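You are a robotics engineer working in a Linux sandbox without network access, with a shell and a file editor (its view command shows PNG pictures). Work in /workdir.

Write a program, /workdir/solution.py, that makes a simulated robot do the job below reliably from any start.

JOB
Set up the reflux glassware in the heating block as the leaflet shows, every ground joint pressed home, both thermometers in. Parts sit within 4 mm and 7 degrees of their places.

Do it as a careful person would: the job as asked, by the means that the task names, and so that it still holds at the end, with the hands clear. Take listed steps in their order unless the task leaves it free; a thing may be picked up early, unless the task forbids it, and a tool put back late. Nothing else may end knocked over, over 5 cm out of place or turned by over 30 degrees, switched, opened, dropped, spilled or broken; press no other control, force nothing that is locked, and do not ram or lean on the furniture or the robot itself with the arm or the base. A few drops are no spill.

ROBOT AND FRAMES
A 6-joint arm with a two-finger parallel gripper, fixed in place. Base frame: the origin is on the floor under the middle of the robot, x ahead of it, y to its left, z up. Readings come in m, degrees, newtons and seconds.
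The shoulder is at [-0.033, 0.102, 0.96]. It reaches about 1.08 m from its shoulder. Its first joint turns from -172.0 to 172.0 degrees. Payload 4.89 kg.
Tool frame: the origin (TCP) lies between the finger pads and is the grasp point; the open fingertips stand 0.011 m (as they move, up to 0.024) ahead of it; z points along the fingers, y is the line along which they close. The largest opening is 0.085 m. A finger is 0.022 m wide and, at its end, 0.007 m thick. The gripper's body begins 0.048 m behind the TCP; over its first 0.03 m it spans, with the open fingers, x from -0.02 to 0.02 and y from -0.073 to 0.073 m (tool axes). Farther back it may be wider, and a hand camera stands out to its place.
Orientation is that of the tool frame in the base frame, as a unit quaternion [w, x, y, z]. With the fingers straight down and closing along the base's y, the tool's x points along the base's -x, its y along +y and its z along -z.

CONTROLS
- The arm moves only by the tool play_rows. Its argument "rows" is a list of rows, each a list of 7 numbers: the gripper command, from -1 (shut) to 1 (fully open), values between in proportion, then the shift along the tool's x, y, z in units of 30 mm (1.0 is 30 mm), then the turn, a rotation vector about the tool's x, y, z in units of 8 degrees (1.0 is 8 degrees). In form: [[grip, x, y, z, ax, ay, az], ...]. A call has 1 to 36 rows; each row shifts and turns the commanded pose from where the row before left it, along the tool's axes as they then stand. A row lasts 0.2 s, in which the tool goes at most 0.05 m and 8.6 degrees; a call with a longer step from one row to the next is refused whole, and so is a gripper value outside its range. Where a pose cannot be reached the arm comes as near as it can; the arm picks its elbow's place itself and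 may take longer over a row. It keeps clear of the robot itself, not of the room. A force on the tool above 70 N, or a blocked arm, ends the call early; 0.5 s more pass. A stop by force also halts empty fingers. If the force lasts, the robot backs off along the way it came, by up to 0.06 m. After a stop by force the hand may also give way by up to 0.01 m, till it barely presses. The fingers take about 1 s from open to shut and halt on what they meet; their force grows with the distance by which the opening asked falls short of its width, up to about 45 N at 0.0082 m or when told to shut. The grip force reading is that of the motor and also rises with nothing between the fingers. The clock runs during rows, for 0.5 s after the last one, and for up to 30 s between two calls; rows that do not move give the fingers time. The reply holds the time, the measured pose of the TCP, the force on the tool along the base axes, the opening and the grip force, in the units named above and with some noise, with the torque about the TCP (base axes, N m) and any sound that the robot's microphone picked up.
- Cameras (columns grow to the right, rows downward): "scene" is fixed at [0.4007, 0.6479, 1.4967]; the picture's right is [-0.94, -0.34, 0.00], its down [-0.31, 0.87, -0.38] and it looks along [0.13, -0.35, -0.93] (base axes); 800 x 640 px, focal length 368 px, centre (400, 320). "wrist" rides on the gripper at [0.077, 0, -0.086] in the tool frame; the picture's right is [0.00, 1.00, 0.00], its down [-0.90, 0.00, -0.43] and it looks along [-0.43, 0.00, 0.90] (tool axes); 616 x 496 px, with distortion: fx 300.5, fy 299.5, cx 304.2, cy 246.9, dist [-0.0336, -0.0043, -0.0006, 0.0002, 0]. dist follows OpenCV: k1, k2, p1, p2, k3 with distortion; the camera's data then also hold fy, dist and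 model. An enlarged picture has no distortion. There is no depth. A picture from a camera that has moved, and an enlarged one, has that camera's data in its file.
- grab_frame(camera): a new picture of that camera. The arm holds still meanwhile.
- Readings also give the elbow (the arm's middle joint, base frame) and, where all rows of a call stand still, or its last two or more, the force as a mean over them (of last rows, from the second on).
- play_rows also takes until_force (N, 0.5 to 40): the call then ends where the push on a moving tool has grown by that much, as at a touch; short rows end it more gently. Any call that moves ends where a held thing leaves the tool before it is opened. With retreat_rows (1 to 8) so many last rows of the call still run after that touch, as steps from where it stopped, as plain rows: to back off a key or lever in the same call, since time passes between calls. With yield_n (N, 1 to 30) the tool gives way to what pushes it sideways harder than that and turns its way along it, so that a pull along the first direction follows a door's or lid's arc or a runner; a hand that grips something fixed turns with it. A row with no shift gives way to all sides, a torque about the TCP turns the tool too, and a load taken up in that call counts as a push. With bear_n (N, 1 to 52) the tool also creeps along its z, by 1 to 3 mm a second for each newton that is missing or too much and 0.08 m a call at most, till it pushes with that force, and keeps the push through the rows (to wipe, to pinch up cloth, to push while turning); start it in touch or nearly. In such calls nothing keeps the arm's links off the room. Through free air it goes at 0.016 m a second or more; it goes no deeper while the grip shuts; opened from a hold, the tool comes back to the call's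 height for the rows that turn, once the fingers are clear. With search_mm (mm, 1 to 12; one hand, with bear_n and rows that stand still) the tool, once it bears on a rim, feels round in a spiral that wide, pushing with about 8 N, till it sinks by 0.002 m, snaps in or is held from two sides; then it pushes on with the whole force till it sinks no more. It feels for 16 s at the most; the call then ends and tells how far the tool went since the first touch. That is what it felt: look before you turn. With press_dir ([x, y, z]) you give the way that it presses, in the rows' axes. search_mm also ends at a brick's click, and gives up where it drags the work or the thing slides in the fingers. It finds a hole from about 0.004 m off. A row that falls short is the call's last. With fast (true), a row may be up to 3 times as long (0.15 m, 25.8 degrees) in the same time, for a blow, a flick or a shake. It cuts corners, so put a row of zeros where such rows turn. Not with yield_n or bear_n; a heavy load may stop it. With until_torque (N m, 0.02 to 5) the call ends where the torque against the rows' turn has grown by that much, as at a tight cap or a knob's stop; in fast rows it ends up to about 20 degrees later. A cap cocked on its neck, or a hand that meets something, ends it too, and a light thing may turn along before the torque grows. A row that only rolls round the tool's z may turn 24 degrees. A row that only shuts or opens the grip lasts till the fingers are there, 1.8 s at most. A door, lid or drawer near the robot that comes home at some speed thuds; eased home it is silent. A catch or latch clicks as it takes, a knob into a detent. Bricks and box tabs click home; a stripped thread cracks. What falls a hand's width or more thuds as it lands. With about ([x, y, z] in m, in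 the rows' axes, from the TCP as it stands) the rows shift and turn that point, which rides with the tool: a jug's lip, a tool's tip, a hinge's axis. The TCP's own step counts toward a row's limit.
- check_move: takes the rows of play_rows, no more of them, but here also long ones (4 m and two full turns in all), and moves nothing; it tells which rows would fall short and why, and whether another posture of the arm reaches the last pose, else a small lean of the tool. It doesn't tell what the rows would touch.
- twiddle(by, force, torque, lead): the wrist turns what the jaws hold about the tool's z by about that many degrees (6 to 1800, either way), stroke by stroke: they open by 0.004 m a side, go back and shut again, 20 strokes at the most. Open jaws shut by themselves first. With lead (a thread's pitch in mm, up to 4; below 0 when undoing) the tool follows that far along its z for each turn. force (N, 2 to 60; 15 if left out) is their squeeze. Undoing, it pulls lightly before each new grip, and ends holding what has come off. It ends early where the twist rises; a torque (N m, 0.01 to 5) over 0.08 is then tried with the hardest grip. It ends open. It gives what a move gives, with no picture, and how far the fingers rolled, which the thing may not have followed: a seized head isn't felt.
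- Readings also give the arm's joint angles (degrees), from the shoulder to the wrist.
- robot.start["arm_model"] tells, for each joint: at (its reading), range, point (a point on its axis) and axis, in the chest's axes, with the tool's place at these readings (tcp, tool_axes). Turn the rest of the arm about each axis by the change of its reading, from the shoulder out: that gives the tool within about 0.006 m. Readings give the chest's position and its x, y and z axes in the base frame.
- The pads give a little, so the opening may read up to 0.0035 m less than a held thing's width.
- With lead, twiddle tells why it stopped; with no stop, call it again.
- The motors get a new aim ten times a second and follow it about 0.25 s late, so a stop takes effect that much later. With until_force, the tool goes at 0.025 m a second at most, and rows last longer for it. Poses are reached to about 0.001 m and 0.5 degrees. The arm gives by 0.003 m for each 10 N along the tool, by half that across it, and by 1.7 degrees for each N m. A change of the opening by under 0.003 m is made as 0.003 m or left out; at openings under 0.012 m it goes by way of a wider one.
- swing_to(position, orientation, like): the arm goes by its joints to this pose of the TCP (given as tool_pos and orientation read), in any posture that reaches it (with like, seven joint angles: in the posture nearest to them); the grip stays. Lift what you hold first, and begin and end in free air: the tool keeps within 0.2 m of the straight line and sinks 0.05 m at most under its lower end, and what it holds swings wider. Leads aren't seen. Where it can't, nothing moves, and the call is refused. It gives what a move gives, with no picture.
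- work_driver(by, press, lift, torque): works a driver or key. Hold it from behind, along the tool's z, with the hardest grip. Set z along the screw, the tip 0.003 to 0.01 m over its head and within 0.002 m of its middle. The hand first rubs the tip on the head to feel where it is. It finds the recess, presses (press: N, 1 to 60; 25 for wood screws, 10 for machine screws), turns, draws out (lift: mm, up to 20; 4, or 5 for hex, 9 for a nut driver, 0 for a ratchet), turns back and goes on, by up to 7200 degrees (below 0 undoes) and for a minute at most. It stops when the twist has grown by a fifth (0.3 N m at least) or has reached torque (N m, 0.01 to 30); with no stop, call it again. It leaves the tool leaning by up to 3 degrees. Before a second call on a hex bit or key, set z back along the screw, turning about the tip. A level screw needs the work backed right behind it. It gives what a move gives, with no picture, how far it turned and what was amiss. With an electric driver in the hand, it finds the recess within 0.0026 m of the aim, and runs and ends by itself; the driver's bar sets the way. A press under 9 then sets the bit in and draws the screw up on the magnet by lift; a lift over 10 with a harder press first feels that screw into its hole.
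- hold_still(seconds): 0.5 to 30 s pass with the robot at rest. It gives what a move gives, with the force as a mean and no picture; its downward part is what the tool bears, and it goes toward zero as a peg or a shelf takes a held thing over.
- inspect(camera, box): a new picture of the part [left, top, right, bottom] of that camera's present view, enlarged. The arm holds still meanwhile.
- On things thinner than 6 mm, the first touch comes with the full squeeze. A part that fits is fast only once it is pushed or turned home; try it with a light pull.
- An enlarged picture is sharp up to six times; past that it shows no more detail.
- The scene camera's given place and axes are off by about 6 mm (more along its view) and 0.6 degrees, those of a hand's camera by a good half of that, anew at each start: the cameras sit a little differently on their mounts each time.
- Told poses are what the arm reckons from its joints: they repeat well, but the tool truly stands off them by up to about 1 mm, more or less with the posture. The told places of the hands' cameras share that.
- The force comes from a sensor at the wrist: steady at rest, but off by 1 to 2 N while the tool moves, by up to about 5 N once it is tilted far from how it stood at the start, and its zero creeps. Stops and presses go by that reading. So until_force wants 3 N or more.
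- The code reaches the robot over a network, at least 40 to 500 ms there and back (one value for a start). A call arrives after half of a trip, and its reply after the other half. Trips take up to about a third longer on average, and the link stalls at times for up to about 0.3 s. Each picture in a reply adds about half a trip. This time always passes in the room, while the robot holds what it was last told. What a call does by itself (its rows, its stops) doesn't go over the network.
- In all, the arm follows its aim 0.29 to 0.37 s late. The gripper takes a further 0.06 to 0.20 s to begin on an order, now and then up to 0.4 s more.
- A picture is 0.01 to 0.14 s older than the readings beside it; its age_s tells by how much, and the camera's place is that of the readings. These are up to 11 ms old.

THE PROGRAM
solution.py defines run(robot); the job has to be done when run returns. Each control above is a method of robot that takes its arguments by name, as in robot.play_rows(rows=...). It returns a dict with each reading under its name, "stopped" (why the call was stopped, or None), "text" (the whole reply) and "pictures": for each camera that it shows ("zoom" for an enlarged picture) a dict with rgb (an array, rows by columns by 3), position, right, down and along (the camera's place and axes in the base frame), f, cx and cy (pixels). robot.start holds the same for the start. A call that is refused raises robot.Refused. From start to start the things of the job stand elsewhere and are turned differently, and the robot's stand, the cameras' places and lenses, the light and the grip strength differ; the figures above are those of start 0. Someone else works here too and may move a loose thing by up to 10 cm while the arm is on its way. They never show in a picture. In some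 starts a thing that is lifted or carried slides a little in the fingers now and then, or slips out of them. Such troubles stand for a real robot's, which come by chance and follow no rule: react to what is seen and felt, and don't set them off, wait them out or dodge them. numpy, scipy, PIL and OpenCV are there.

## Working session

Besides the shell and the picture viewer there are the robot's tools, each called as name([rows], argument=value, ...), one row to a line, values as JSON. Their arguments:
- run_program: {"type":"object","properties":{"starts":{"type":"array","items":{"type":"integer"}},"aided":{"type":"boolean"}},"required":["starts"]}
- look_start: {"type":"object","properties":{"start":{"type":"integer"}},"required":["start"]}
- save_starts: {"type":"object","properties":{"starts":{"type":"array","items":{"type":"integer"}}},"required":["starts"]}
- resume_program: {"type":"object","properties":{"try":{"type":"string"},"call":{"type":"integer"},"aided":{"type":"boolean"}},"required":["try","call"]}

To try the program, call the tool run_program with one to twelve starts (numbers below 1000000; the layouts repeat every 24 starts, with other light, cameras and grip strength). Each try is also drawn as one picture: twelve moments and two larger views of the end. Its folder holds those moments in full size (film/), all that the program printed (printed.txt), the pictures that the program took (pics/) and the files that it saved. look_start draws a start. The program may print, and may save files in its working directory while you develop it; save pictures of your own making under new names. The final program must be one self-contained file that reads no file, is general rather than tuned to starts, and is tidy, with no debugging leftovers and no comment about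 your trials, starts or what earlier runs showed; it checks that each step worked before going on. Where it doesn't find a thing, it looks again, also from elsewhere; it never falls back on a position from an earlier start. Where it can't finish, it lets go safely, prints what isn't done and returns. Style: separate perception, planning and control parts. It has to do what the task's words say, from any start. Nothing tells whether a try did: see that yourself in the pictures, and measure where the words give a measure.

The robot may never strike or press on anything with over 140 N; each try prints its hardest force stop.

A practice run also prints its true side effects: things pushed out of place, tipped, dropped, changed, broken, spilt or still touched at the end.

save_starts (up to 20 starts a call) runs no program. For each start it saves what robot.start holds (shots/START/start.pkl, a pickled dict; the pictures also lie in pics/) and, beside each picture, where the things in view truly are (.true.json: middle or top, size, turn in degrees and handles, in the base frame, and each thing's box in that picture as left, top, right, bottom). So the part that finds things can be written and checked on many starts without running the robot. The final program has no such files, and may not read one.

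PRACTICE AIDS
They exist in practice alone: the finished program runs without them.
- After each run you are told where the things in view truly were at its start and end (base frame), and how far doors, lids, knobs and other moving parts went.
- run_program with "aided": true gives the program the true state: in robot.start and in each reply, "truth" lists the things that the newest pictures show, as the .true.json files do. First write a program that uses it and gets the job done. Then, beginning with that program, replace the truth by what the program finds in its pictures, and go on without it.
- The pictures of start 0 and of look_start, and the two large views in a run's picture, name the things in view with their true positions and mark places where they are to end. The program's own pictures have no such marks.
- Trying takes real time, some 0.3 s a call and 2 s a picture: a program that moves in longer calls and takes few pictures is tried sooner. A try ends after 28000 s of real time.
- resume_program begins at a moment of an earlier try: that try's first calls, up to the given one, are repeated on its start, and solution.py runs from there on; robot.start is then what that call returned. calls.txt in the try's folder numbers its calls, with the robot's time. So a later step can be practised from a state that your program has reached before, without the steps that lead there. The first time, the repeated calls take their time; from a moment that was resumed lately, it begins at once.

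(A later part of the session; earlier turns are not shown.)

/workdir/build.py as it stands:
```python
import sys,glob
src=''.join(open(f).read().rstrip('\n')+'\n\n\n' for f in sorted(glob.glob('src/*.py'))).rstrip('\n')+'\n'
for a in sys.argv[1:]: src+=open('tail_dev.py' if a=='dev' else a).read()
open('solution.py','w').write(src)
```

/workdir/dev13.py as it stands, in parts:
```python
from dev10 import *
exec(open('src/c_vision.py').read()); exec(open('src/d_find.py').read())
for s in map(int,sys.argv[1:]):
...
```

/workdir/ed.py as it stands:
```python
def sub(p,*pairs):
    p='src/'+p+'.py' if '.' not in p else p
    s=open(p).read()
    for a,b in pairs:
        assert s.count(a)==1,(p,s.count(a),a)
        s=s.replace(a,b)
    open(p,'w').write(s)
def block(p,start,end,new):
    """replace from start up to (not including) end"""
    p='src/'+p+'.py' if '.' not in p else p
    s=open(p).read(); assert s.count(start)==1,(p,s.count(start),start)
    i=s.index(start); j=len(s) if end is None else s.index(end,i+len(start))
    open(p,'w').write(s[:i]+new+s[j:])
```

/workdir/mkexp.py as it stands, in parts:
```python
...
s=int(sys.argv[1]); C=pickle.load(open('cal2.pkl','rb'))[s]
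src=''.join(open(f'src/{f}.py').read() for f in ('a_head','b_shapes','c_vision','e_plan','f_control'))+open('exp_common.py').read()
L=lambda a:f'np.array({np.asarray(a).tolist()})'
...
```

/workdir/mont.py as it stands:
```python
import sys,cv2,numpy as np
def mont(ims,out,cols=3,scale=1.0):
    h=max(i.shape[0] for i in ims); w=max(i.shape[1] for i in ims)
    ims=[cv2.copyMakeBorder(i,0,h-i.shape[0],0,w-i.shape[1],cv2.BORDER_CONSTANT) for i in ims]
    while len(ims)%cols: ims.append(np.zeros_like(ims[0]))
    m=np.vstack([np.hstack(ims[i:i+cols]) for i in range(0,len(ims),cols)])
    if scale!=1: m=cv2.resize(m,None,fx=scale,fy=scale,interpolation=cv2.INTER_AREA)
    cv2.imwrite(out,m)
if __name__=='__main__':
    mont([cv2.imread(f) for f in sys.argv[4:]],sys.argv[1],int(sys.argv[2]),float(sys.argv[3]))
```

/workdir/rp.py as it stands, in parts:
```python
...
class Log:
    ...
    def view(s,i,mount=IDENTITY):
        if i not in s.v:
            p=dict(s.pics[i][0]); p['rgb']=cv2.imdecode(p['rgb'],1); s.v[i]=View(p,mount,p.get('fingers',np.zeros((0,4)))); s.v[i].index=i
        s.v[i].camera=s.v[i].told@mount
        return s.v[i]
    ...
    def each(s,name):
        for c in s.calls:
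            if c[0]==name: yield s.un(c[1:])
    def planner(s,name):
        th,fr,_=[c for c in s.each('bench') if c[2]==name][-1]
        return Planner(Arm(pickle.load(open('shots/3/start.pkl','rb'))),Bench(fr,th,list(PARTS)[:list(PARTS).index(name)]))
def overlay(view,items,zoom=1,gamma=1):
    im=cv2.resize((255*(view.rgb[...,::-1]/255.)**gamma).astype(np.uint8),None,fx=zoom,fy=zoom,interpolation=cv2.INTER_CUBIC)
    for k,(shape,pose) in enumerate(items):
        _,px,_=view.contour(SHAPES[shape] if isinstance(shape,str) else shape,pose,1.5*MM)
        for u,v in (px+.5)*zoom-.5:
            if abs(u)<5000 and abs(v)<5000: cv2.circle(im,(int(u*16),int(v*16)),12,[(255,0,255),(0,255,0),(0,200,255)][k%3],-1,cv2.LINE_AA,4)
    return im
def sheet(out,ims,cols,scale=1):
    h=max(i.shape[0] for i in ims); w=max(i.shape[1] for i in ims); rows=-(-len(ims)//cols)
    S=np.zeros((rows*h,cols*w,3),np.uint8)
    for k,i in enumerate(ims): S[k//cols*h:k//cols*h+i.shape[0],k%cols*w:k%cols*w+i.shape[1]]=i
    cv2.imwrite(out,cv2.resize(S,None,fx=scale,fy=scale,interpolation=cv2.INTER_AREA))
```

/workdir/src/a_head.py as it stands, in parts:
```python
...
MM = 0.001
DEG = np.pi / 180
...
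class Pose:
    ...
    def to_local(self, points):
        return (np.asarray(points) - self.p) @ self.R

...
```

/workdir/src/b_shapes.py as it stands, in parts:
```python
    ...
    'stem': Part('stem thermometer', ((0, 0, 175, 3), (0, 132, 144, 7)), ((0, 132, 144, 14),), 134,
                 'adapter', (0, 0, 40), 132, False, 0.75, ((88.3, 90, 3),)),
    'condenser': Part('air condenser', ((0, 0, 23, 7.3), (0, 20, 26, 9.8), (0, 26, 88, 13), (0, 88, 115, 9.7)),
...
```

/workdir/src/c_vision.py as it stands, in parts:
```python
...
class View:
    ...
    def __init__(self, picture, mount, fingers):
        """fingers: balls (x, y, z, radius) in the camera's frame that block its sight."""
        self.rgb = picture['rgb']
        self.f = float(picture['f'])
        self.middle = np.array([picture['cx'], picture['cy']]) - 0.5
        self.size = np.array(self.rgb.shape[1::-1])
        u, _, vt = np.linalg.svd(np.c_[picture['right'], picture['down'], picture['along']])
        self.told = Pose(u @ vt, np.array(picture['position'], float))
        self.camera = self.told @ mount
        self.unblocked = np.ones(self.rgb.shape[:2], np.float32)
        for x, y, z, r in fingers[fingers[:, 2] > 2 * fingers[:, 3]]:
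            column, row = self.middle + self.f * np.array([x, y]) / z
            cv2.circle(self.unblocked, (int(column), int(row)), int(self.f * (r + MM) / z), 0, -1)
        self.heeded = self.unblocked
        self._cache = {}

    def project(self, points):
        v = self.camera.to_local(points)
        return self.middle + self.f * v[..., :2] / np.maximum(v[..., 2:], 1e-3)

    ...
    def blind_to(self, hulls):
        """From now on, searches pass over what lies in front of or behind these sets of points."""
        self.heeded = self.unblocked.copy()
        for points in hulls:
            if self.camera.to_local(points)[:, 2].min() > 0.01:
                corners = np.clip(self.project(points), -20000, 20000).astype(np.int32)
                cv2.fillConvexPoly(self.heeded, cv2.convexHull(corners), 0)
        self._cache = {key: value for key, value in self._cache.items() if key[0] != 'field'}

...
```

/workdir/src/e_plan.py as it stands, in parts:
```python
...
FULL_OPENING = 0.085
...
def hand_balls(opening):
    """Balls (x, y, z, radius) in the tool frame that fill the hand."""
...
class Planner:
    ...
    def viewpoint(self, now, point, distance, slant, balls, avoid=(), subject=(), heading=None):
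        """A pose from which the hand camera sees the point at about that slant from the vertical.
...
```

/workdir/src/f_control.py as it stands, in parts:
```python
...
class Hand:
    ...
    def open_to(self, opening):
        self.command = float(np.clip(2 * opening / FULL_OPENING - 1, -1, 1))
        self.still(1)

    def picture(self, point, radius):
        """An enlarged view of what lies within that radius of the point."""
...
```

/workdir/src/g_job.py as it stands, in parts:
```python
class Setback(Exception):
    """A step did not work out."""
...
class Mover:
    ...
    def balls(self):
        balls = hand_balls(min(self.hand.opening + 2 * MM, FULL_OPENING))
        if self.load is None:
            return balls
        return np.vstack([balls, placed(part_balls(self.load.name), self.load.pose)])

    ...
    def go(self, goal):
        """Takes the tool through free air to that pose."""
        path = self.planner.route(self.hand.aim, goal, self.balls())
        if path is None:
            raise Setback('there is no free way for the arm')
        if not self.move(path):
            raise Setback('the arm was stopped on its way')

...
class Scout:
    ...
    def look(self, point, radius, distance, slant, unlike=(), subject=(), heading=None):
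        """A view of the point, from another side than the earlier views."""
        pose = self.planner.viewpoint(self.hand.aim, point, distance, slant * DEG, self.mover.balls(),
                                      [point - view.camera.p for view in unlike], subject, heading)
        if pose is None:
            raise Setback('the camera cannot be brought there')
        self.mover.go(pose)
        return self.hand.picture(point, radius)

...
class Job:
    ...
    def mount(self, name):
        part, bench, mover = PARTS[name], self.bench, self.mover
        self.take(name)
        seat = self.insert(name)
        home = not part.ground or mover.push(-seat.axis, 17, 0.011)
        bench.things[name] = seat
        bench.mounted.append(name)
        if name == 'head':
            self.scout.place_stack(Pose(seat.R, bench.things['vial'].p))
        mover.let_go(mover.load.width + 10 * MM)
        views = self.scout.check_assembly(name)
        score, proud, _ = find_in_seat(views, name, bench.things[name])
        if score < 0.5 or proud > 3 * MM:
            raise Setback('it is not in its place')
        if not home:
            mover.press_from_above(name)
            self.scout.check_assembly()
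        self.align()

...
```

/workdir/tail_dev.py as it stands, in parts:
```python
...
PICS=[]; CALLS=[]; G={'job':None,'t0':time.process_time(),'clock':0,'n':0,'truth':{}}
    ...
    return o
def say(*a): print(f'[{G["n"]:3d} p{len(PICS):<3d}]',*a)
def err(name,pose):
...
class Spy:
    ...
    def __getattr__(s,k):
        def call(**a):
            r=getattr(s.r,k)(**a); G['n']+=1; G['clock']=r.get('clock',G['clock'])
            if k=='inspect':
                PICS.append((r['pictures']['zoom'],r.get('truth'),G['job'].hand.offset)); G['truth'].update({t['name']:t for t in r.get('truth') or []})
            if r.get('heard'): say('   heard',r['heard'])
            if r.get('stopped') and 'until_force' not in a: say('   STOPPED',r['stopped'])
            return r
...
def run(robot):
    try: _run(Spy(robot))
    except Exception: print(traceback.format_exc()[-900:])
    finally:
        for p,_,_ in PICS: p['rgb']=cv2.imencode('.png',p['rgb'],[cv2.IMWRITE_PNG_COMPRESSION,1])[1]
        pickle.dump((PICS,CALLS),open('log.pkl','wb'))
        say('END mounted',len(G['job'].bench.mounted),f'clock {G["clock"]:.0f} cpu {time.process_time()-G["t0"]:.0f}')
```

View /workdir/v/a.jpg

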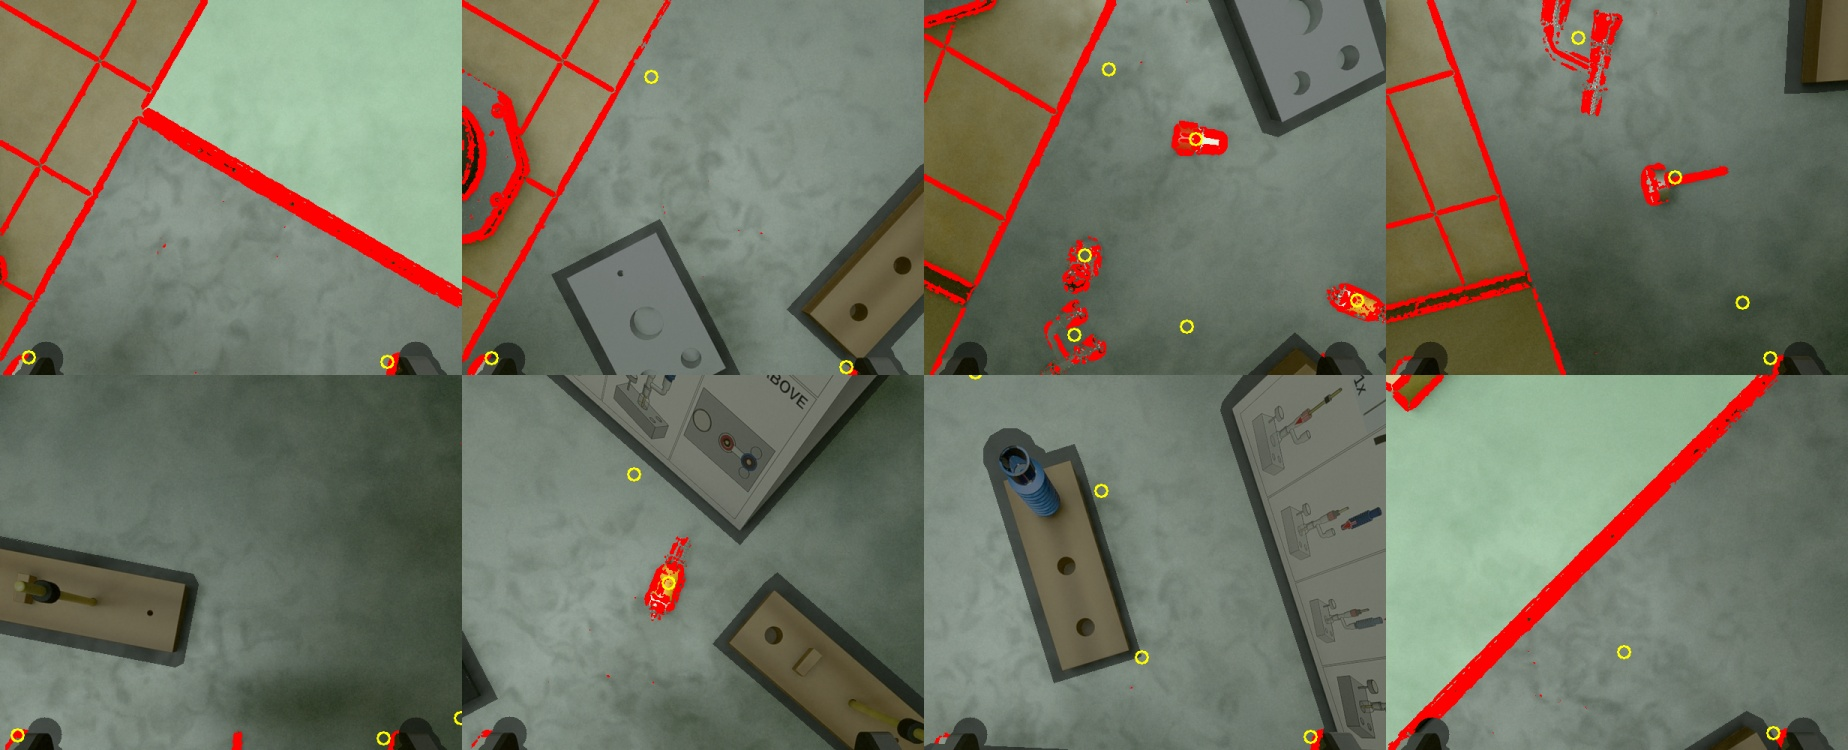

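```bash
cd /workdir && python - <<'E'
from ed import *
block('c_vision','        self.unblocked = np.ones','        self._cache = {}','''        self.fingers = fingers[fingers[:, 2] > 2 * fingers[:, 3]]
        self.heeded = self.unblocked = self._beside_fingers(1 * MM)
''')
sub('c_vision',('''    def project(self, points):''','''    def _beside_fingers(self, margin):
        mask = np.ones(self.rgb.shape[:2], np.float32)
        for x, y, z, r in self.fingers:
            column, row = self.middle + self.f * np.array([x, y]) / z
            cv2.circle(mask, (int(column), int(row)), int(self.f * (r + margin) / z), 0, -1)
        return mask

    def project(self, points):'''))
block('c_vision','        self.heeded = self.unblocked.copy()',"        self._cache = {key",'''        self.heeded = self._beside_fingers(6 * MM)
        for points in hulls:
            depth = self.camera.to_local(points)[:, 2] - 0.03
            ahead, behind = depth > 0, depth <= 0
            share = (depth[ahead][:, None] / (depth[ahead][:, None] - depth[behind]))[..., None]
            cut = points[ahead][:, None] * (1 - share) + points[behind] * share
            if ahead.any():
                corners = np.clip(self.project(np.r_[points[ahead], cut.reshape(-1, 3)]), -30000, 30000)
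                cv2.fillConvexPoly(self.heeded, cv2.convexHull(corners.astype(np.int32)), 0)
''')
block('g_job','        pose = self.planner.viewpoint(','        return self.hand.picture(point, radius)','''        empty = self.mover.load is None
        pose = self.planner.viewpoint(self.hand.aim, point, distance, slant * DEG,
                                      hand_balls(FULL_OPENING) if empty else self.mover.balls(),
                                      [point - view.camera.p for view in unlike], subject, heading)
        if pose is None:
            raise Setback('the camera cannot be brought there')
        self.mover.go(pose)
        if empty and self.hand.command < 1:
            self.hand.open_to(FULL_OPENING)
''')
sub('g_job',("home = not part.ground or mover","home = not (part.ground or name == 'stem') or mover"))
E
python build.py dev && python -c "import solution"
```

```text
(no output)
```

run_program(starts=[3], aided=true)

```text
start 3: the program ran to its end; ended at 613 s after 267 calls; force stops 0; side effects: none; picture: runs/020_start3/film.png
truly, at the start (base frame, m): heating block middle [0.467, 0.508, 0.759], turned 12.0 degrees; reaction vial middle [0.614, 0.288, 0.78], turned -63.0 degrees; stem thermometer middle [0.861, 0.387, 0.831], turned -56.0 degrees; dial thermometer middle [0.838, 0.195, 0.75], turned -53.0 degrees; two-necked head middle [0.701, 0.23, 0.749], turned -162.0 degrees; thermometer adapter middle [0.539, 0.414, 0.751], turned 68.0 degrees; air condenser middle [0.447, 0.78, 0.811], turned -58.0 degrees; drying tube middle [0.736, 0.537, 0.75], turned -126.0 degrees
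truly, at the end (base frame, m): heating block middle [0.467, 0.508, 0.759], turned 12.0 degrees; reaction vial middle [0.467, 0.508, 0.788], turned -29.0 degrees; stem thermometer middle [0.469, 0.509, 0.862], turned -45.0 degrees; dial thermometer middle [0.421, 0.497, 0.785], turned 75.0 degrees; two-necked head middle [0.489, 0.513, 0.849], turned 11.0 degrees; thermometer adapter middle [0.47, 0.509, 0.885], turned 104.0 degrees; air condenser middle [0.512, 0.518, 0.927], turned -49.0 degrees; drying tube middle [0.514, 0.519, 1.004], turned 109.0 degrees
3 -0.1 -1.4] tilt 0.4/0 1.5s
[186 p65 ]    find_in_seat stem 0.96 proud 2.0 side [-1.2  0.4] err [-0.8  0.1  0.6] tilt 0.1/0 0.0s
[189 p65 ]    move touch(4)  F [-1.4 -0.1  1.7] w 0.0 0.0s
[190 p65 ]    move touch(25)  F [-0.4 -1.2  3.2] w 0.0 0.0s
[196 p67 ]    place_block err [-1.7 -1.1  0.6] tilt 0.0/0 yaw 12.1/12.0 0.0s
[196 p67 ]    find_stack lean [0.1 0.5] yaw 1.5 stem err [-0.6 -0.3 -1.4] tilt 0.5/0 0.9s
[196 p67 ] == condenser clock 454 cpu 62
[200 p69 ]    refine condenser 0.94 err [-1.  -0.   0.8] tilt 0.4/0 0.1s
[200 p69 ]    grasp_to_mount condenser cost 0.2 lean 0 open 14 1.0s
[205 p70 ]    close_on [0.2 0.1 0.3] w 25.2 F [-1.1  0.1  1.1] 0.0s
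[209 p72 ]    find_in_hand condenser 0.99 d [-1.4 -0.4 -0.6] [-0.  -0.5 -0. ] prior err [-1.3  0.1 -0.1] tilt 0.7/1 post err [-0.4 -0.3  0.5] tilt 0.7/1 0.8s
[215 p72 ]    move touch(4) to seat [ 0.1 -0.1  1.7] F [-0.8  0.5  1.2] w 25.2 0.0s
[216 p72 ]    heard snap
[217 p72 ]    move touch(17) to seat [1.7 0.8 0.1] F [-1.5  0.5  2.6] w 25.2 0.0s
[226 p76 ]    place_block err [-2.4 -0.3  0.6] tilt 0.0/0 yaw 12.3/12.0 0.0s
[226 p76 ]    find_stack lean [2.2 0.5] yaw 1.6 condenser err [-0.3  0.4 -0.3] tilt 2.2/2 3.0s
[226 p76 ]    find_in_seat condenser 0.58 proud 0.2 side [0.3 0.2] err [-0.3  0.4 -0.1] tilt 1.8/2 0.1s
[226 p76 ] == tube clock 514 cpu 70
[228 p77 ]    find_on_bench tube 0.99 0.66 err [-1.3 -0.7  1.1] tilt 90.0/90 0.2s
[230 p78 ]    refine tube 0.96 err [-1.  -0.3  1.1] tilt 90.0/90 0.1s
[230 p78 ]    grasp_to_mount tube cost 0.3 lean 38 open 14 0.8s
[235 p79 ]    close_on [0.3 0.  0.2] w 20.8 F [ 1.8 -2.1 -0.6] 0.0s
[239 p81 ]    find_in_hand tube 0.83 d [ 0.1 -0.5 -0.1] [-0.1  0.1  0.1] prior err [-0.  -0.3  2.4] tilt 2.5/3 post err [-0.6 -0.5  2.4] tilt 2.4/3 0.3s
[244 p81 ]    move touch(4) to seat [0.4 1.1 3.4] F [-0.7  0.1  3. ] w 20.8 0.0s
[245 p81 ]    heard snap
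[246 p81 ]    move touch(17) to seat [1.  1.3 2. ] F [-1.4 -0.3  2.7] w 20.8 0.0s
[255 p85 ]    place_block err [-1.4  0.3  0.6] tilt 0.0/0 yaw 12.3/12.0 0.0s
[255 p85 ]    find_stack lean [1.9 0.3] yaw 3.4 tube err [-0.7  0.1 -0. ] tilt 2.0/2 3.7s
[255 p85 ]    find_in_seat tube 1.10 proud 0.6 side [ 0.2 -0.2] err [-0.7  0.1  0.5] tilt 1.8/2 0.1s
[259 p85 ]    close_on [ 0.3  0.5 -0.8] w 20.8 F [-0.9  0.   1.5] 0.0s
[267 p87 ]    place_block err [-2.7 -1.3  0.6] tilt 0.0/0 yaw 12.1/12.0 0.0s
[267 p87 ]    find_stack lean [1.8 0.6] yaw 0.5 tube err [-1.   0.1  0.3] tilt 2.0/2 1.7s
[267 p87 ] END mounted 7 clock 613 cpu 86
```

View /workdir/runs/020_start3/film.png

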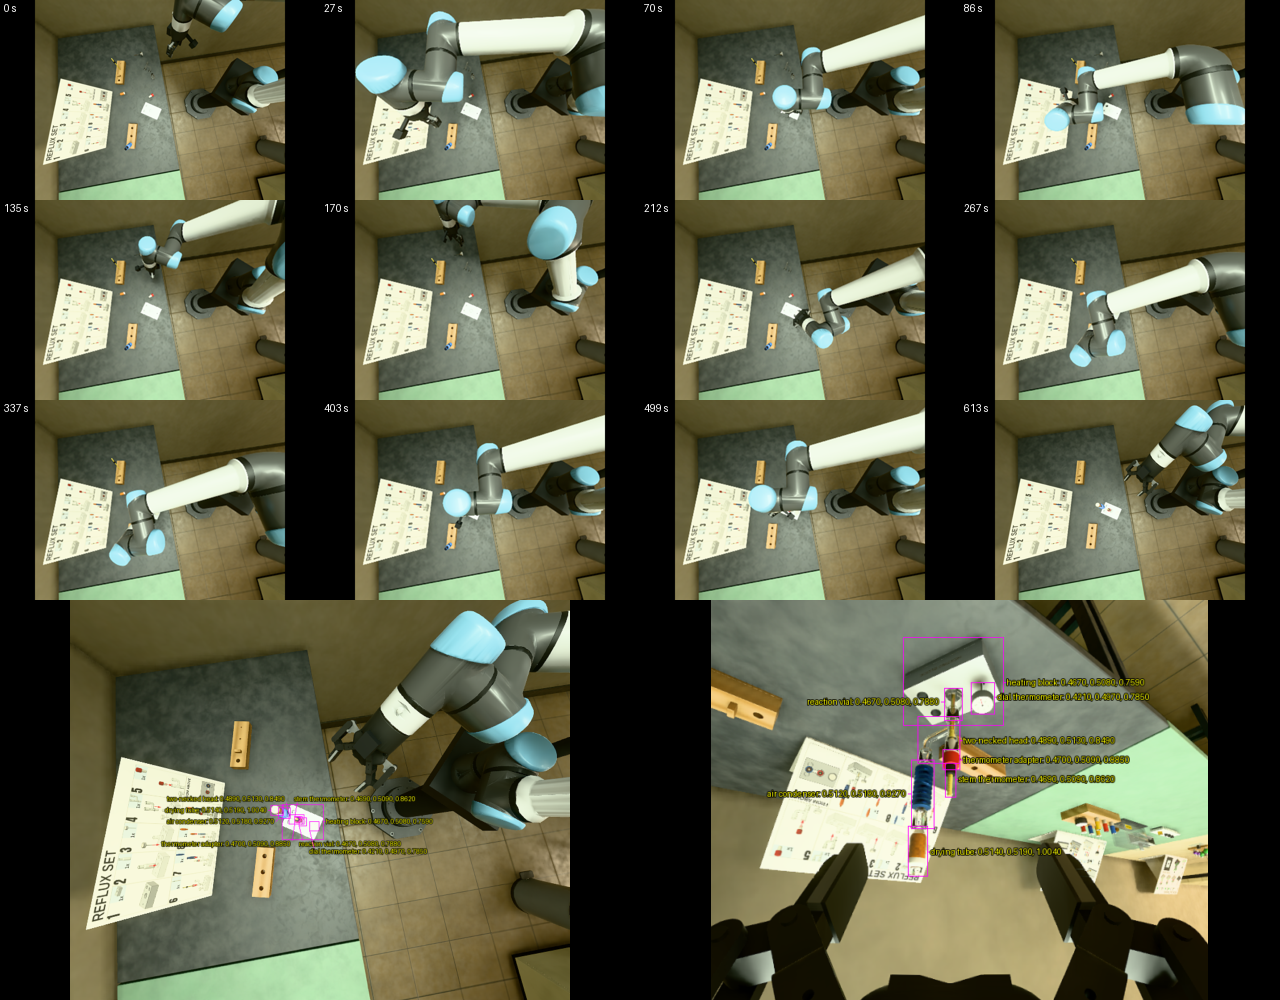

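```bash
cd /workdir && head -70 runs/020_start3/printed.txt | cut -c1-200 | grep -v refine; cat > t1.py <<'E'
from rp import *
L=Log('020')
ims=[]
for a,k,r in list(L.each('find_in_seat'))[-3:]:
    for v in a[0]: ims.append(overlay(v,[(a[1],a[2])] if a[1]!='stem' else [],gamma=.7))
sheet('v/a.jpg',ims,3,1)
E
python t1.py
```

```text
[ 16 p8  ]    find_all_furniture ['leaflet', 'block', 'low rack', 'high rack'] 6.7s
[ 29 p14 ]    calibrate [ 0.6 -1.1  1.1] [-0.1  0.5  0.3] z 0.7405 err [-1.4 -0.5  0.6] tilt 0.0/0 yaw 12.1/12.0 0.96 0.96 0.96 0.92 0.97 0.95 0.9s
[ 29 p14 ]    unknown_spots 6 0.1s
[ 41 p20 ]    find_on_bench vial 0.91 0.53 0.49 0.49 err [-0.7  0.1  0.6] tilt 0.0/0 3.7s
[ 41 p20 ]    find_on_bench dial 1.13 0.70 0.57 0.55 err [-1.  -0.5  0.6] tilt 77.0/77 3.8s
[ 41 p20 ]    find_on_bench head 0.84 0.48 0.41 0.38 err [-0.5  0.1  1.1] tilt 90.0/90 yaw -161.4/-162.0 5.7s
[ 41 p20 ]    find_on_bench adapter 1.00 0.58 0.53 0.44 err [-1.1  0.4  0.7] tilt 90.0/90 1.0s
[ 41 p20 ]    find_on_bench tube 0.80 0.80 0.71 0.37 err [-205.3 -140.6    1.1] tilt 90.0/90 1.9s
[ 41 p20 ] == vial clock 90 cpu 31
[ 43 p21 ]    find_on_bench vial 0.97 0.56 0.29 0.24 err [-0.7  0.2  0.5] tilt 0.0/0 0.3s
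[ 45 p22 ]    grasp_to_mount vial cost 0.0 lean 0 open 14 3.3s
[ 50 p23 ]    close_on [-0.3 -0.2  0.2] w 27.9 F [-0.3  0.1  0.4] 0.0s
[ 54 p25 ]    find_in_hand vial 1.07 d [-0.3 -0.1 -0.4] [-0.5 -0.1  0. ] prior err [-0.4 -0.4  0.7] tilt 0.1/0 post err [-1.  -0.5  1.1] tilt 0.6/0 0.3s
[ 59 p25 ]    move touch(4) to seat [ 0.4 -0.2  0.4] F [-0.4  0.1  0.9] w 27.9 0.0s
[ 68 p29 ]    place_block err [-1.3 -0.1  0.5] tilt 0.0/0 yaw 12.3/12.0 0.0s
[ 68 p29 ]    find_stack lean [-0.1  0.1] yaw 0.0 vial err [-1.2 -0.2  0.4] tilt 0.2/0 0.3s
[ 68 p29 ]    find_in_seat vial 0.93 proud -0.1 side [-0.   0.1] err [-1.2 -0.2  0.3] tilt 0.1/0 0.1s
[ 68 p29 ] == dial clock 164 cpu 38
[ 70 p30 ]    find_on_bench dial 0.96 0.71 0.45 0.38 err [-0.9 -0.2  0.6] tilt 77.0/77 0.3s
[ 72 p31 ]    grasp_to_mount dial cost 0.0 lean 32 open 14 1.2s
[ 77 p32 ]    close_on [ 0.1  0.5 -0.2] w 31.6 F [ 1.6 -0.9 -0.1] 0.0s
[ 81 p34 ]    find_in_hand dial 1.26 d [ 0.  -0.5 -0. ] [-0.1  0.1  0. ] prior err [-1.4  0.8  0.4] tilt 0.1/0 post err [-1.4  0.2  0.4] tilt 0.2/0 0.4s
[ 88 p34 ]    move touch(4) to seat [ 0.3 -0.1  0.5] F [ 0.8 -1.2  0.9] w 31.6 0.0s
[ 97 p38 ]    place_block err [-1.1 -0.2  0.6] tilt 0.0/0 yaw 12.2/12.0 0.0s
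[ 97 p38 ]    find_stack lean [-0.1 -0.1] yaw 0.0 vial err [-1.  -0.   0.4] tilt 0.1/0 0.2s
[ 97 p38 ]    find_in_seat dial 1.16 proud 0.2 side [0.5 0.2] err [-0.8 -0.1  0.8] tilt 1.8/2 0.0s
[ 97 p38 ] == head clock 229 cpu 43
[ 99 p39 ]    find_on_bench head 0.98 0.37 0.35 0.32 err [-0.9  0.1  1. ] tilt 90.0/90 yaw -161.9/-162.0 0.3s
[101 p40 ]    grasp_to_mount head cost 0.8 lean 38 open 14 0.4s
[106 p41 ]    close_on [ 0.2  0.2 -0.1] w 19.2 F [-0.4 -0.1  1.5] 0.0s
[110 p43 ]    find_in_hand head 0.75 d [-0.5  0.6 -0.2] [-0.7 -0.   0.5] prior err [0.2 0.3 0.4] tilt 0.2/1 yaw 12.2/12.0 post err [ 0.2 -0.1  1.2] tilt 0.8/1 yaw 11.7/12.0 0.9s
[115 p43 ]    move touch(4) to seat [0.4 0.1 1.8] F [-1.1  0.2  2.2] w 19.2 0.0s
[116 p43 ]    heard snap
[117 p43 ]    move touch(17) to seat [0.4 0.4 0.4] F [-0.4  0.1  0.8] w 19.2 0.0s
[126 p47 ]    place_block err [-1.  -0.2  0.6] tilt 0.0/0 yaw 12.3/12.0 0.0s
[126 p47 ]    find_stack lean [ 0.  -0.1] yaw 0.7 head err [-0.6 -0.6  0.4] tilt 0.1/0 yaw 13.0/13.0 0.9s
[126 p47 ]    find_in_seat head 1.25 proud -0.1 side [ 0.3 -0.1] err [-0.5 -0.6  0.3] tilt 0.2/0 yaw 13.0/13.0 0.1s
[126 p47 ] == adapter clock 290 cpu 48
[128 p48 ]    find_on_bench adapter 1.11 0.55 0.42 err [-1.   0.4  0.7] tilt 90.0/90 0.2s
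[130 p49 ]    grasp_to_mount adapter cost 0.1 lean 38 open 14 0.7s
[135 p50 ]    close_on [-0.3 -0.1  1.2] w 22.0 F [ 1.6 -1.7 -0.6] 0.0s
[139 p52 ]    find_in_hand adapter 1.13 d [ 0.  -0.2 -0. ] [-0.5  0.   0.4] prior err [-0.8  0.2  1. ] tilt 0.1/1 post err [-1.3  0.2  1. ] tilt 0.7/1 0.3s
[144 p52 ]    move touch(4) to seat [0.  0.3 2.6] F [-1.   0.3  2.3] w 22.0 0.0s
[145 p52 ]    heard snap
[146 p52 ]    move touch(17) to seat [-0.1  0.4  1.3] F [-0.6  0.7  1.9] w 22.0 0.0s
[155 p56 ]    place_block err [-0.9  0.   0.6] tilt 0.0/0 yaw 12.2/12.0 0.0s
[155 p56 ]    find_stack lean [-0.1 -0.2] yaw 0.8 adapter err [-0.4 -0.5 -0.1] tilt 0.3/0 0.8s
[155 p56 ]    find_in_seat adapter 1.17 proud 0.3 side [0.  0.8] err [-0.4 -0.1  0.1] tilt 1.6/0 0.0s
[155 p56 ] == stem clock 353 cpu 54
[159 p58 ]    grasp_to_mount stem cost 0.5 lean 0 open 14 0.9s
[164 p59 ]    close_on [ 0.  -0.1  0.8] w 13.7 F [-1.2  0.1  0.3] 0.0s
[168 p61 ]    find_in_hand stem 1.05 d [-0.9  0.4 -0.1] [-0.4 -0.3 -0. ] prior err [-1.3  0.1 -0.2] tilt 0.3/1 post err [-1.5 -0.4 -0.1] tilt 0.6/1 0.7s
[175 p61 ]    move touch(4) to seat [-1.2  0.9  1.5] F [-0.5  0.   1.2] w 13.7 0.0s
[177 p61 ]    move touch(17) to seat [-0.5  1.2  1.4] F [-0.8 -0.1  3.7] w 13.7 0.0s
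[186 p65 ]    place_block err [-1.2  0.1  0.6] tilt 0.0/0 yaw 12.2/12.0 0.0s
[186 p65 ]    find_stack lean [-0.3  0.1] yaw 1.1 stem err [-0.3 -0.1 -1.4] tilt 0.4/0 1.5s
[186 p65 ]    find_in_seat stem 0.96 proud 2.0 side [-1.2  0.4] err [-0.8  0.1  0.6] tilt 0.1/0 0.0s
[189 p65 ]    move touch(4)  F [-1.4 -0.1  1.7] w 0.0 0.0s
[190 p65 ]    move touch(25)  F [-0.4 -1.2  3.2] w 0.0 0.0s
[196 p67 ]    place_block err [-1.7 -1.1  0.6] tilt 0.0/0 yaw 12.1/12.0 0.0s
[196 p67 ]    find_stack lean [0.1 0.5] yaw 1.5 stem err [-0.6 -0.3 -1.4] tilt 0.5/0 0.9s
[196 p67 ] == condenser clock 454 cpu 62
[200 p69 ]    grasp_to_mount condenser cost 0.2 lean 0 open 14 1.0s
[205 p70 ]    close_on [0.2 0.1 0.3] w 25.2 F [-1.1  0.1  1.1] 0.0s
```

View /workdir/v/a.jpg

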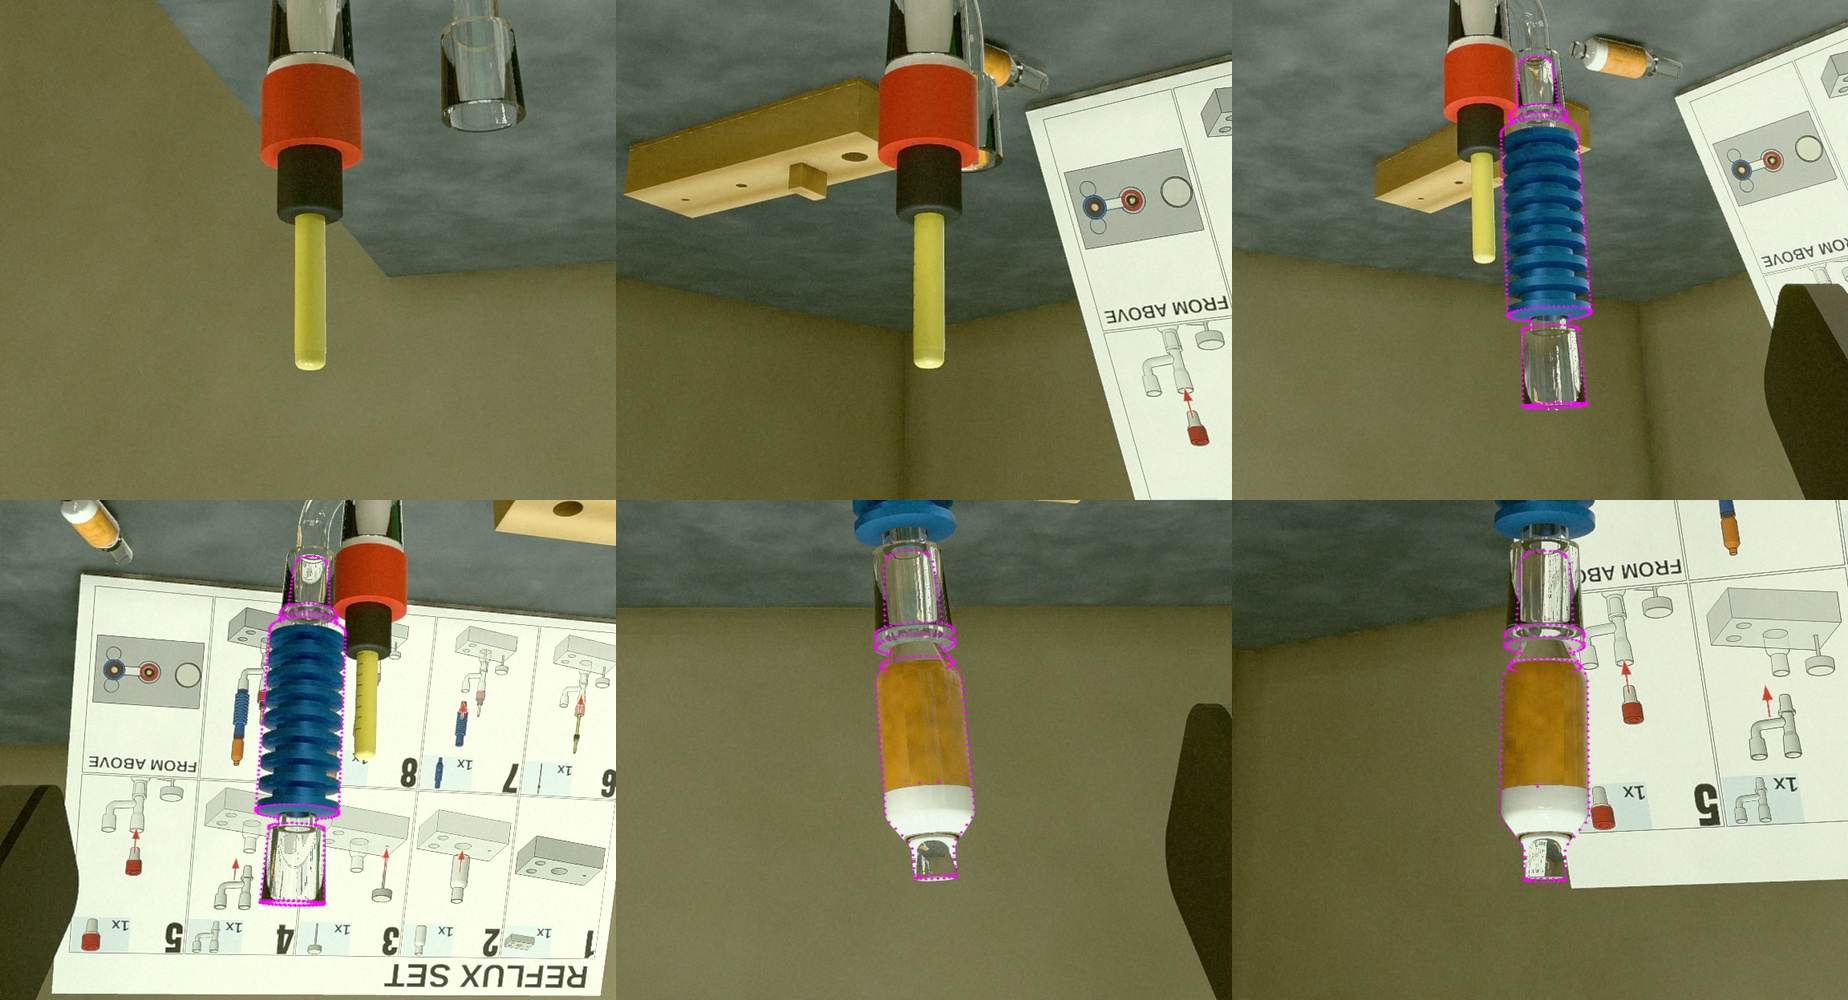

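```bash
cd /workdir && python - <<'E'
from ed import *
sub('g_job',("home = not (part.ground or name == 'stem') or mover","home = not part.ground or mover"),("if score < 0.5 or proud > 3 * MM:","if score < 0.4 or proud > 3.5 * MM:"))
sub('b_shapes',("'adapter', (0, 0, 40), 132,","'adapter', (0, 0, 40), 130.3,"))
sub('tail_dev.py',("def say(*a): print(f'[{G[\"n\"]:3d} p{len(PICS):<3d}]',*a)","""_print=print; VERB=open('verbose.txt','w')
def say(*a): _print(f'[{G["n"]:3d} p{len(PICS):<3d}]',*a,file=VERB,flush=True)
def print(*a): say('!!',*a); _print(f'[{G["n"]}]',*a)"""),
("say('END mounted'","print('snaps',G.get('snaps',0),'END mounted'"),
("if r.get('heard'): say('   heard',r['heard'])","if r.get('heard'): (say if r['heard']=='snap' else print)('   heard',r['heard']); G['snaps']=G.get('snaps',0)+str(r['heard']).count('snap')"),
("say('   STOPPED',r['stopped'])","print('   STOPPED',r['stopped'][:80])"))
E
python build.py dev && python -c "import solution"
```

```text
(no output)
```

run_program(starts=[0,1,2,4,5,6], aided=true)

```text
start 0: the program ran to its end; ended at 593 s after 261 calls; force stops 0; side effects: none; picture: runs/021_start0/film.png
truly, at the start (base frame, m): heating block middle [0.509, 0.442, 0.759], turned 108.0 degrees; reaction vial middle [0.416, 0.623, 0.78], turned -129.0 degrees; stem thermometer middle [0.794, 0.432, 0.831], turned -50.0 degrees; dial thermometer middle [0.603, 0.292, 0.757], turned -163.0 degrees; two-necked head middle [0.825, 0.225, 0.749], turned -57.0 degrees; thermometer adapter middle [0.421, 0.547, 0.751], turned -104.0 degrees; air condenser middle [0.451, 0.731, 0.811], turned -11.0 degrees; drying tube middle [0.659, 0.592, 0.75], turned -61.0 degrees
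truly, at the end (base frame, m): heating block middle [0.509, 0.442, 0.759], turned 108.0 degrees; reaction vial middle [0.509, 0.443, 0.788], turned -68.0 degrees; stem thermometer middle [0.508, 0.444, 0.862], turned 59.0 degrees; dial thermometer middle [0.525, 0.396, 0.785], turned -131.0 degrees; two-necked head middle [0.502, 0.464, 0.849], turned 108.0 degrees; thermometer adapter middle [0.508, 0.445, 0.885], turned -31.0 degrees; air condenser middle [0.494, 0.486, 0.927], turned 96.0 degrees; drying tube middle [0.494, 0.488, 1.004], turned -162.0 degrees; glassware stand middle [0.505, 0.72, 0.757], turned -11.0 degrees; leaflet middle [0.727, 0.813, 0.873], turned -41.0 degrees
[261] snaps 4 END mounted 7 clock 592 cpu 112

start 1: the program ran to its end; ended at 752 s after 324 calls; force stops 0; side effects: none; picture: runs/021_start1/film.png
truly, at the start (base frame, m): heating block middle [0.606, 0.464, 0.759], turned -136.0 degrees; reaction vial middle [0.317, 0.798, 0.78], turned -55.0 degrees; stem thermometer middle [0.851, 0.407, 0.831], turned -47.0 degrees; dial thermometer middle [0.782, 0.254, 0.75], turned -91.0 degrees; two-necked head middle [0.726, 0.488, 0.749], turned 149.0 degrees; thermometer adapter middle [0.483, 0.628, 0.751], turned -163.0 degrees; air condenser middle [0.453, 0.795, 0.811], turned -38.0 degrees; drying tube middle [0.504, 0.493, 0.75], turned 25.0 degrees
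truly, at the end (base frame, m): heating block middle [0.606, 0.464, 0.759], turned -136.0 degrees; reaction vial middle [0.606, 0.463, 0.788], turned 55.0 degrees; stem thermometer middle [0.604, 0.461, 0.862], turned -171.0 degrees; dial thermometer middle [0.64, 0.497, 0.785], turned 135.0 degrees; two-necked head middle [0.589, 0.447, 0.849], turned -137.0 degrees; thermometer adapter middle [0.603, 0.46, 0.885], turned -36.0 degrees; air condenser middle [0.572, 0.43, 0.927], turned -137.0 degrees; drying tube middle [0.57, 0.427, 1.003], turned -10.0 degrees; glassware stand middle [0.837, 0.424, 0.765], turned -47.0 degrees
[324] snaps 4 END mounted 7 clock 751 cpu 102

start 2: the program ran to its end; ended at 732 s after 304 calls; force stops 0; side effects: none; picture: runs/021_start2/film.png
truly, at the start (base frame, m): heating block middle [0.751, 0.187, 0.759], turned -80.0 degrees; reaction vial middle [0.616, 0.479, 0.78], turned -7.0 degrees; stem thermometer middle [0.815, 0.329, 0.831], turned -31.0 degrees; dial thermometer middle [0.93, 0.248, 0.757], turned 164.0 degrees; two-necked head middle [0.52, 0.468, 0.749], turned 36.0 degrees; thermometer adapter middle [0.432, 0.421, 0.751], turned -44.0 degrees; air condenser middle [0.512, 0.761, 0.811], turned -62.0 degrees; drying tube middle [0.397, 0.647, 0.75], turned -150.0 degrees
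truly, at the end (base frame, m): heating block middle [0.751, 0.187, 0.759], turned -80.0 degrees; reaction vial middle [0.751, 0.187, 0.788], turned 175.0 degrees; stem thermometer middle [0.751, 0.184, 0.862], turned -118.0 degrees; dial thermometer middle [0.743, 0.235, 0.785], turned 17.0 degrees; two-necked head middle [0.755, 0.164, 0.849], turned -80.0 degrees; thermometer adapter middle [0.752, 0.183, 0.885], turned 91.0 degrees; air condenser middle [0.76, 0.141, 0.927], turned -132.0 degrees; drying tube middle [0.76, 0.138, 1.004], turned 78.0 degrees; glassware stand middle [0.798, 0.341, 0.765], turned -31.0 degrees
[304] snaps 4 END mounted 7 clock 732 cpu 105

start 4: the program ran to its end; ended at 691 s after 295 calls; force stops 0; side effects: none; picture: runs/021_start4/film.png
truly, at the start (base frame, m): heating block middle [0.62, 0.619, 0.759], turned 15.0 degrees; reaction vial middle [0.412, 0.667, 0.78], turned 71.0 degrees; stem thermometer middle [0.661, 0.299, 0.831], turned -75.0 degrees; dial thermometer middle [0.717, 0.573, 0.75], turned 63.0 degrees; two-necked head middle [0.498, 0.404, 0.749], turned 55.0 degrees; thermometer adapter middle [0.368, 0.862, 0.751], turned -31.0 degrees; air condenser middle [0.456, 0.824, 0.811], turned -53.0 degrees; drying tube middle [0.512, 0.534, 0.75], turned -128.0 degrees
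truly, at the end (base frame, m): heating block middle [0.62, 0.619, 0.759], turned 15.0 degrees; reaction vial middle [0.621, 0.619, 0.788], turned -134.0 degrees; stem thermometer middle [0.624, 0.62, 0.862], turned -74.0 degrees; dial thermometer middle [0.573, 0.605, 0.785], turned 103.0 degrees; two-necked head middle [0.643, 0.625, 0.849], turned 16.0 degrees; thermometer adapter middle [0.625, 0.62, 0.885], turned -154.0 degrees; air condenser middle [0.667, 0.632, 0.927], turned -104.0 degrees; drying tube middle [0.669, 0.632, 1.004], turned 164.0 degrees; glassware stand middle [0.657, 0.32, 0.765], turned -75.0 degrees; glassware stand middle [0.489, 0.78, 0.757], turned -53.0 degrees; leaflet middle [0.819, 0.735, 0.873], turned -50.0 degrees
[102] two-necked head: it has been moved
[295] snaps 4 END mounted 7 clock 690 cpu 88

start 5: the program ran to its end; ended at 753 s after 361 calls; force stops 0; side effects: none; picture: runs/021_start5/film.png
truly, at the start (base frame, m): heating block middle [0.632, 0.429, 0.759], turned 37.0 degrees; reaction vial middle [0.577, 0.293, 0.78], turned 29.0 degrees; stem thermometer middle [0.899, 0.207, 0.831], turned -39.0 degrees; dial thermometer middle [0.745, 0.332, 0.757], turned 137.0 degrees; two-necked head middle [0.687, 0.25, 0.749], turned -157.0 degrees; thermometer adapter middle [0.492, 0.405, 0.751], turned -93.0 degrees; air condenser middle [0.533, 0.649, 0.811], turned -67.0 degrees; drying tube middle [0.737, 0.389, 0.75], turned -148.0 degrees
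truly, at the end (base frame, m): heating block middle [0.632, 0.429, 0.759], turned 37.0 degrees; reaction vial middle [0.633, 0.43, 0.788], turned 167.0 degrees; stem thermometer middle [0.634, 0.431, 0.862], turned -3.0 degrees; dial thermometer middle [0.593, 0.4, 0.785], turned 80.0 degrees; two-necked head middle [0.651, 0.443, 0.849], turned 36.0 degrees; thermometer adapter middle [0.634, 0.432, 0.885], turned 127.0 degrees; air condenser middle [0.669, 0.457, 0.927], turned -11.0 degrees; drying tube middle [0.671, 0.459, 1.004], turned 119.0 degrees; glassware stand middle [0.555, 0.599, 0.757], turned -67.0 degrees
[325] drying tube: it does not go into its place
[361] snaps 4 END mounted 7 clock 753 cpu 97

start 6: the program ran to its end; ended at 723 s after 304 calls; force stops 0; side effects: none; picture: runs/021_start6/film.png
truly, at the start (base frame, m): heating block middle [0.639, 0.394, 0.759], turned 173.0 degrees; reaction vial middle [0.474, 0.574, 0.78], turned 112.0 degrees; stem thermometer middle [0.815, 0.219, 0.831], turned -46.0 degrees; dial thermometer middle [0.958, 0.299, 0.75], turned -167.0 degrees; two-necked head middle [0.69, 0.605, 0.749], turned 106.0 degrees; thermometer adapter middle [0.615, 0.707, 0.751], turned -83.0 degrees; air condenser middle [0.496, 0.657, 0.811], turned -35.0 degrees; drying tube middle [0.443, 0.479, 0.75], turned -21.0 degrees; glassware stand middle [0.801, 0.235, 0.765], turned -46.0 degrees
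truly, at the end (base frame, m): heating block middle [0.639, 0.394, 0.759], turned 173.0 degrees; reaction vial middle [0.638, 0.394, 0.788], turned -12.0 degrees; stem thermometer middle [0.636, 0.394, 0.862], turned 124.0 degrees; dial thermometer middle [0.686, 0.388, 0.785], turned -90.0 degrees; two-necked head middle [0.616, 0.397, 0.849], turned 170.0 degrees; thermometer adapter middle [0.635, 0.394, 0.885], turned -115.0 degrees; air condenser middle [0.593, 0.401, 0.927], turned 134.0 degrees; drying tube middle [0.591, 0.401, 1.004], turned -178.0 degrees; glassware stand middle [0.541, 0.626, 0.757], turned -35.0 degrees
[304] snaps 4 END mounted 7 clock 722 cpu 95
```

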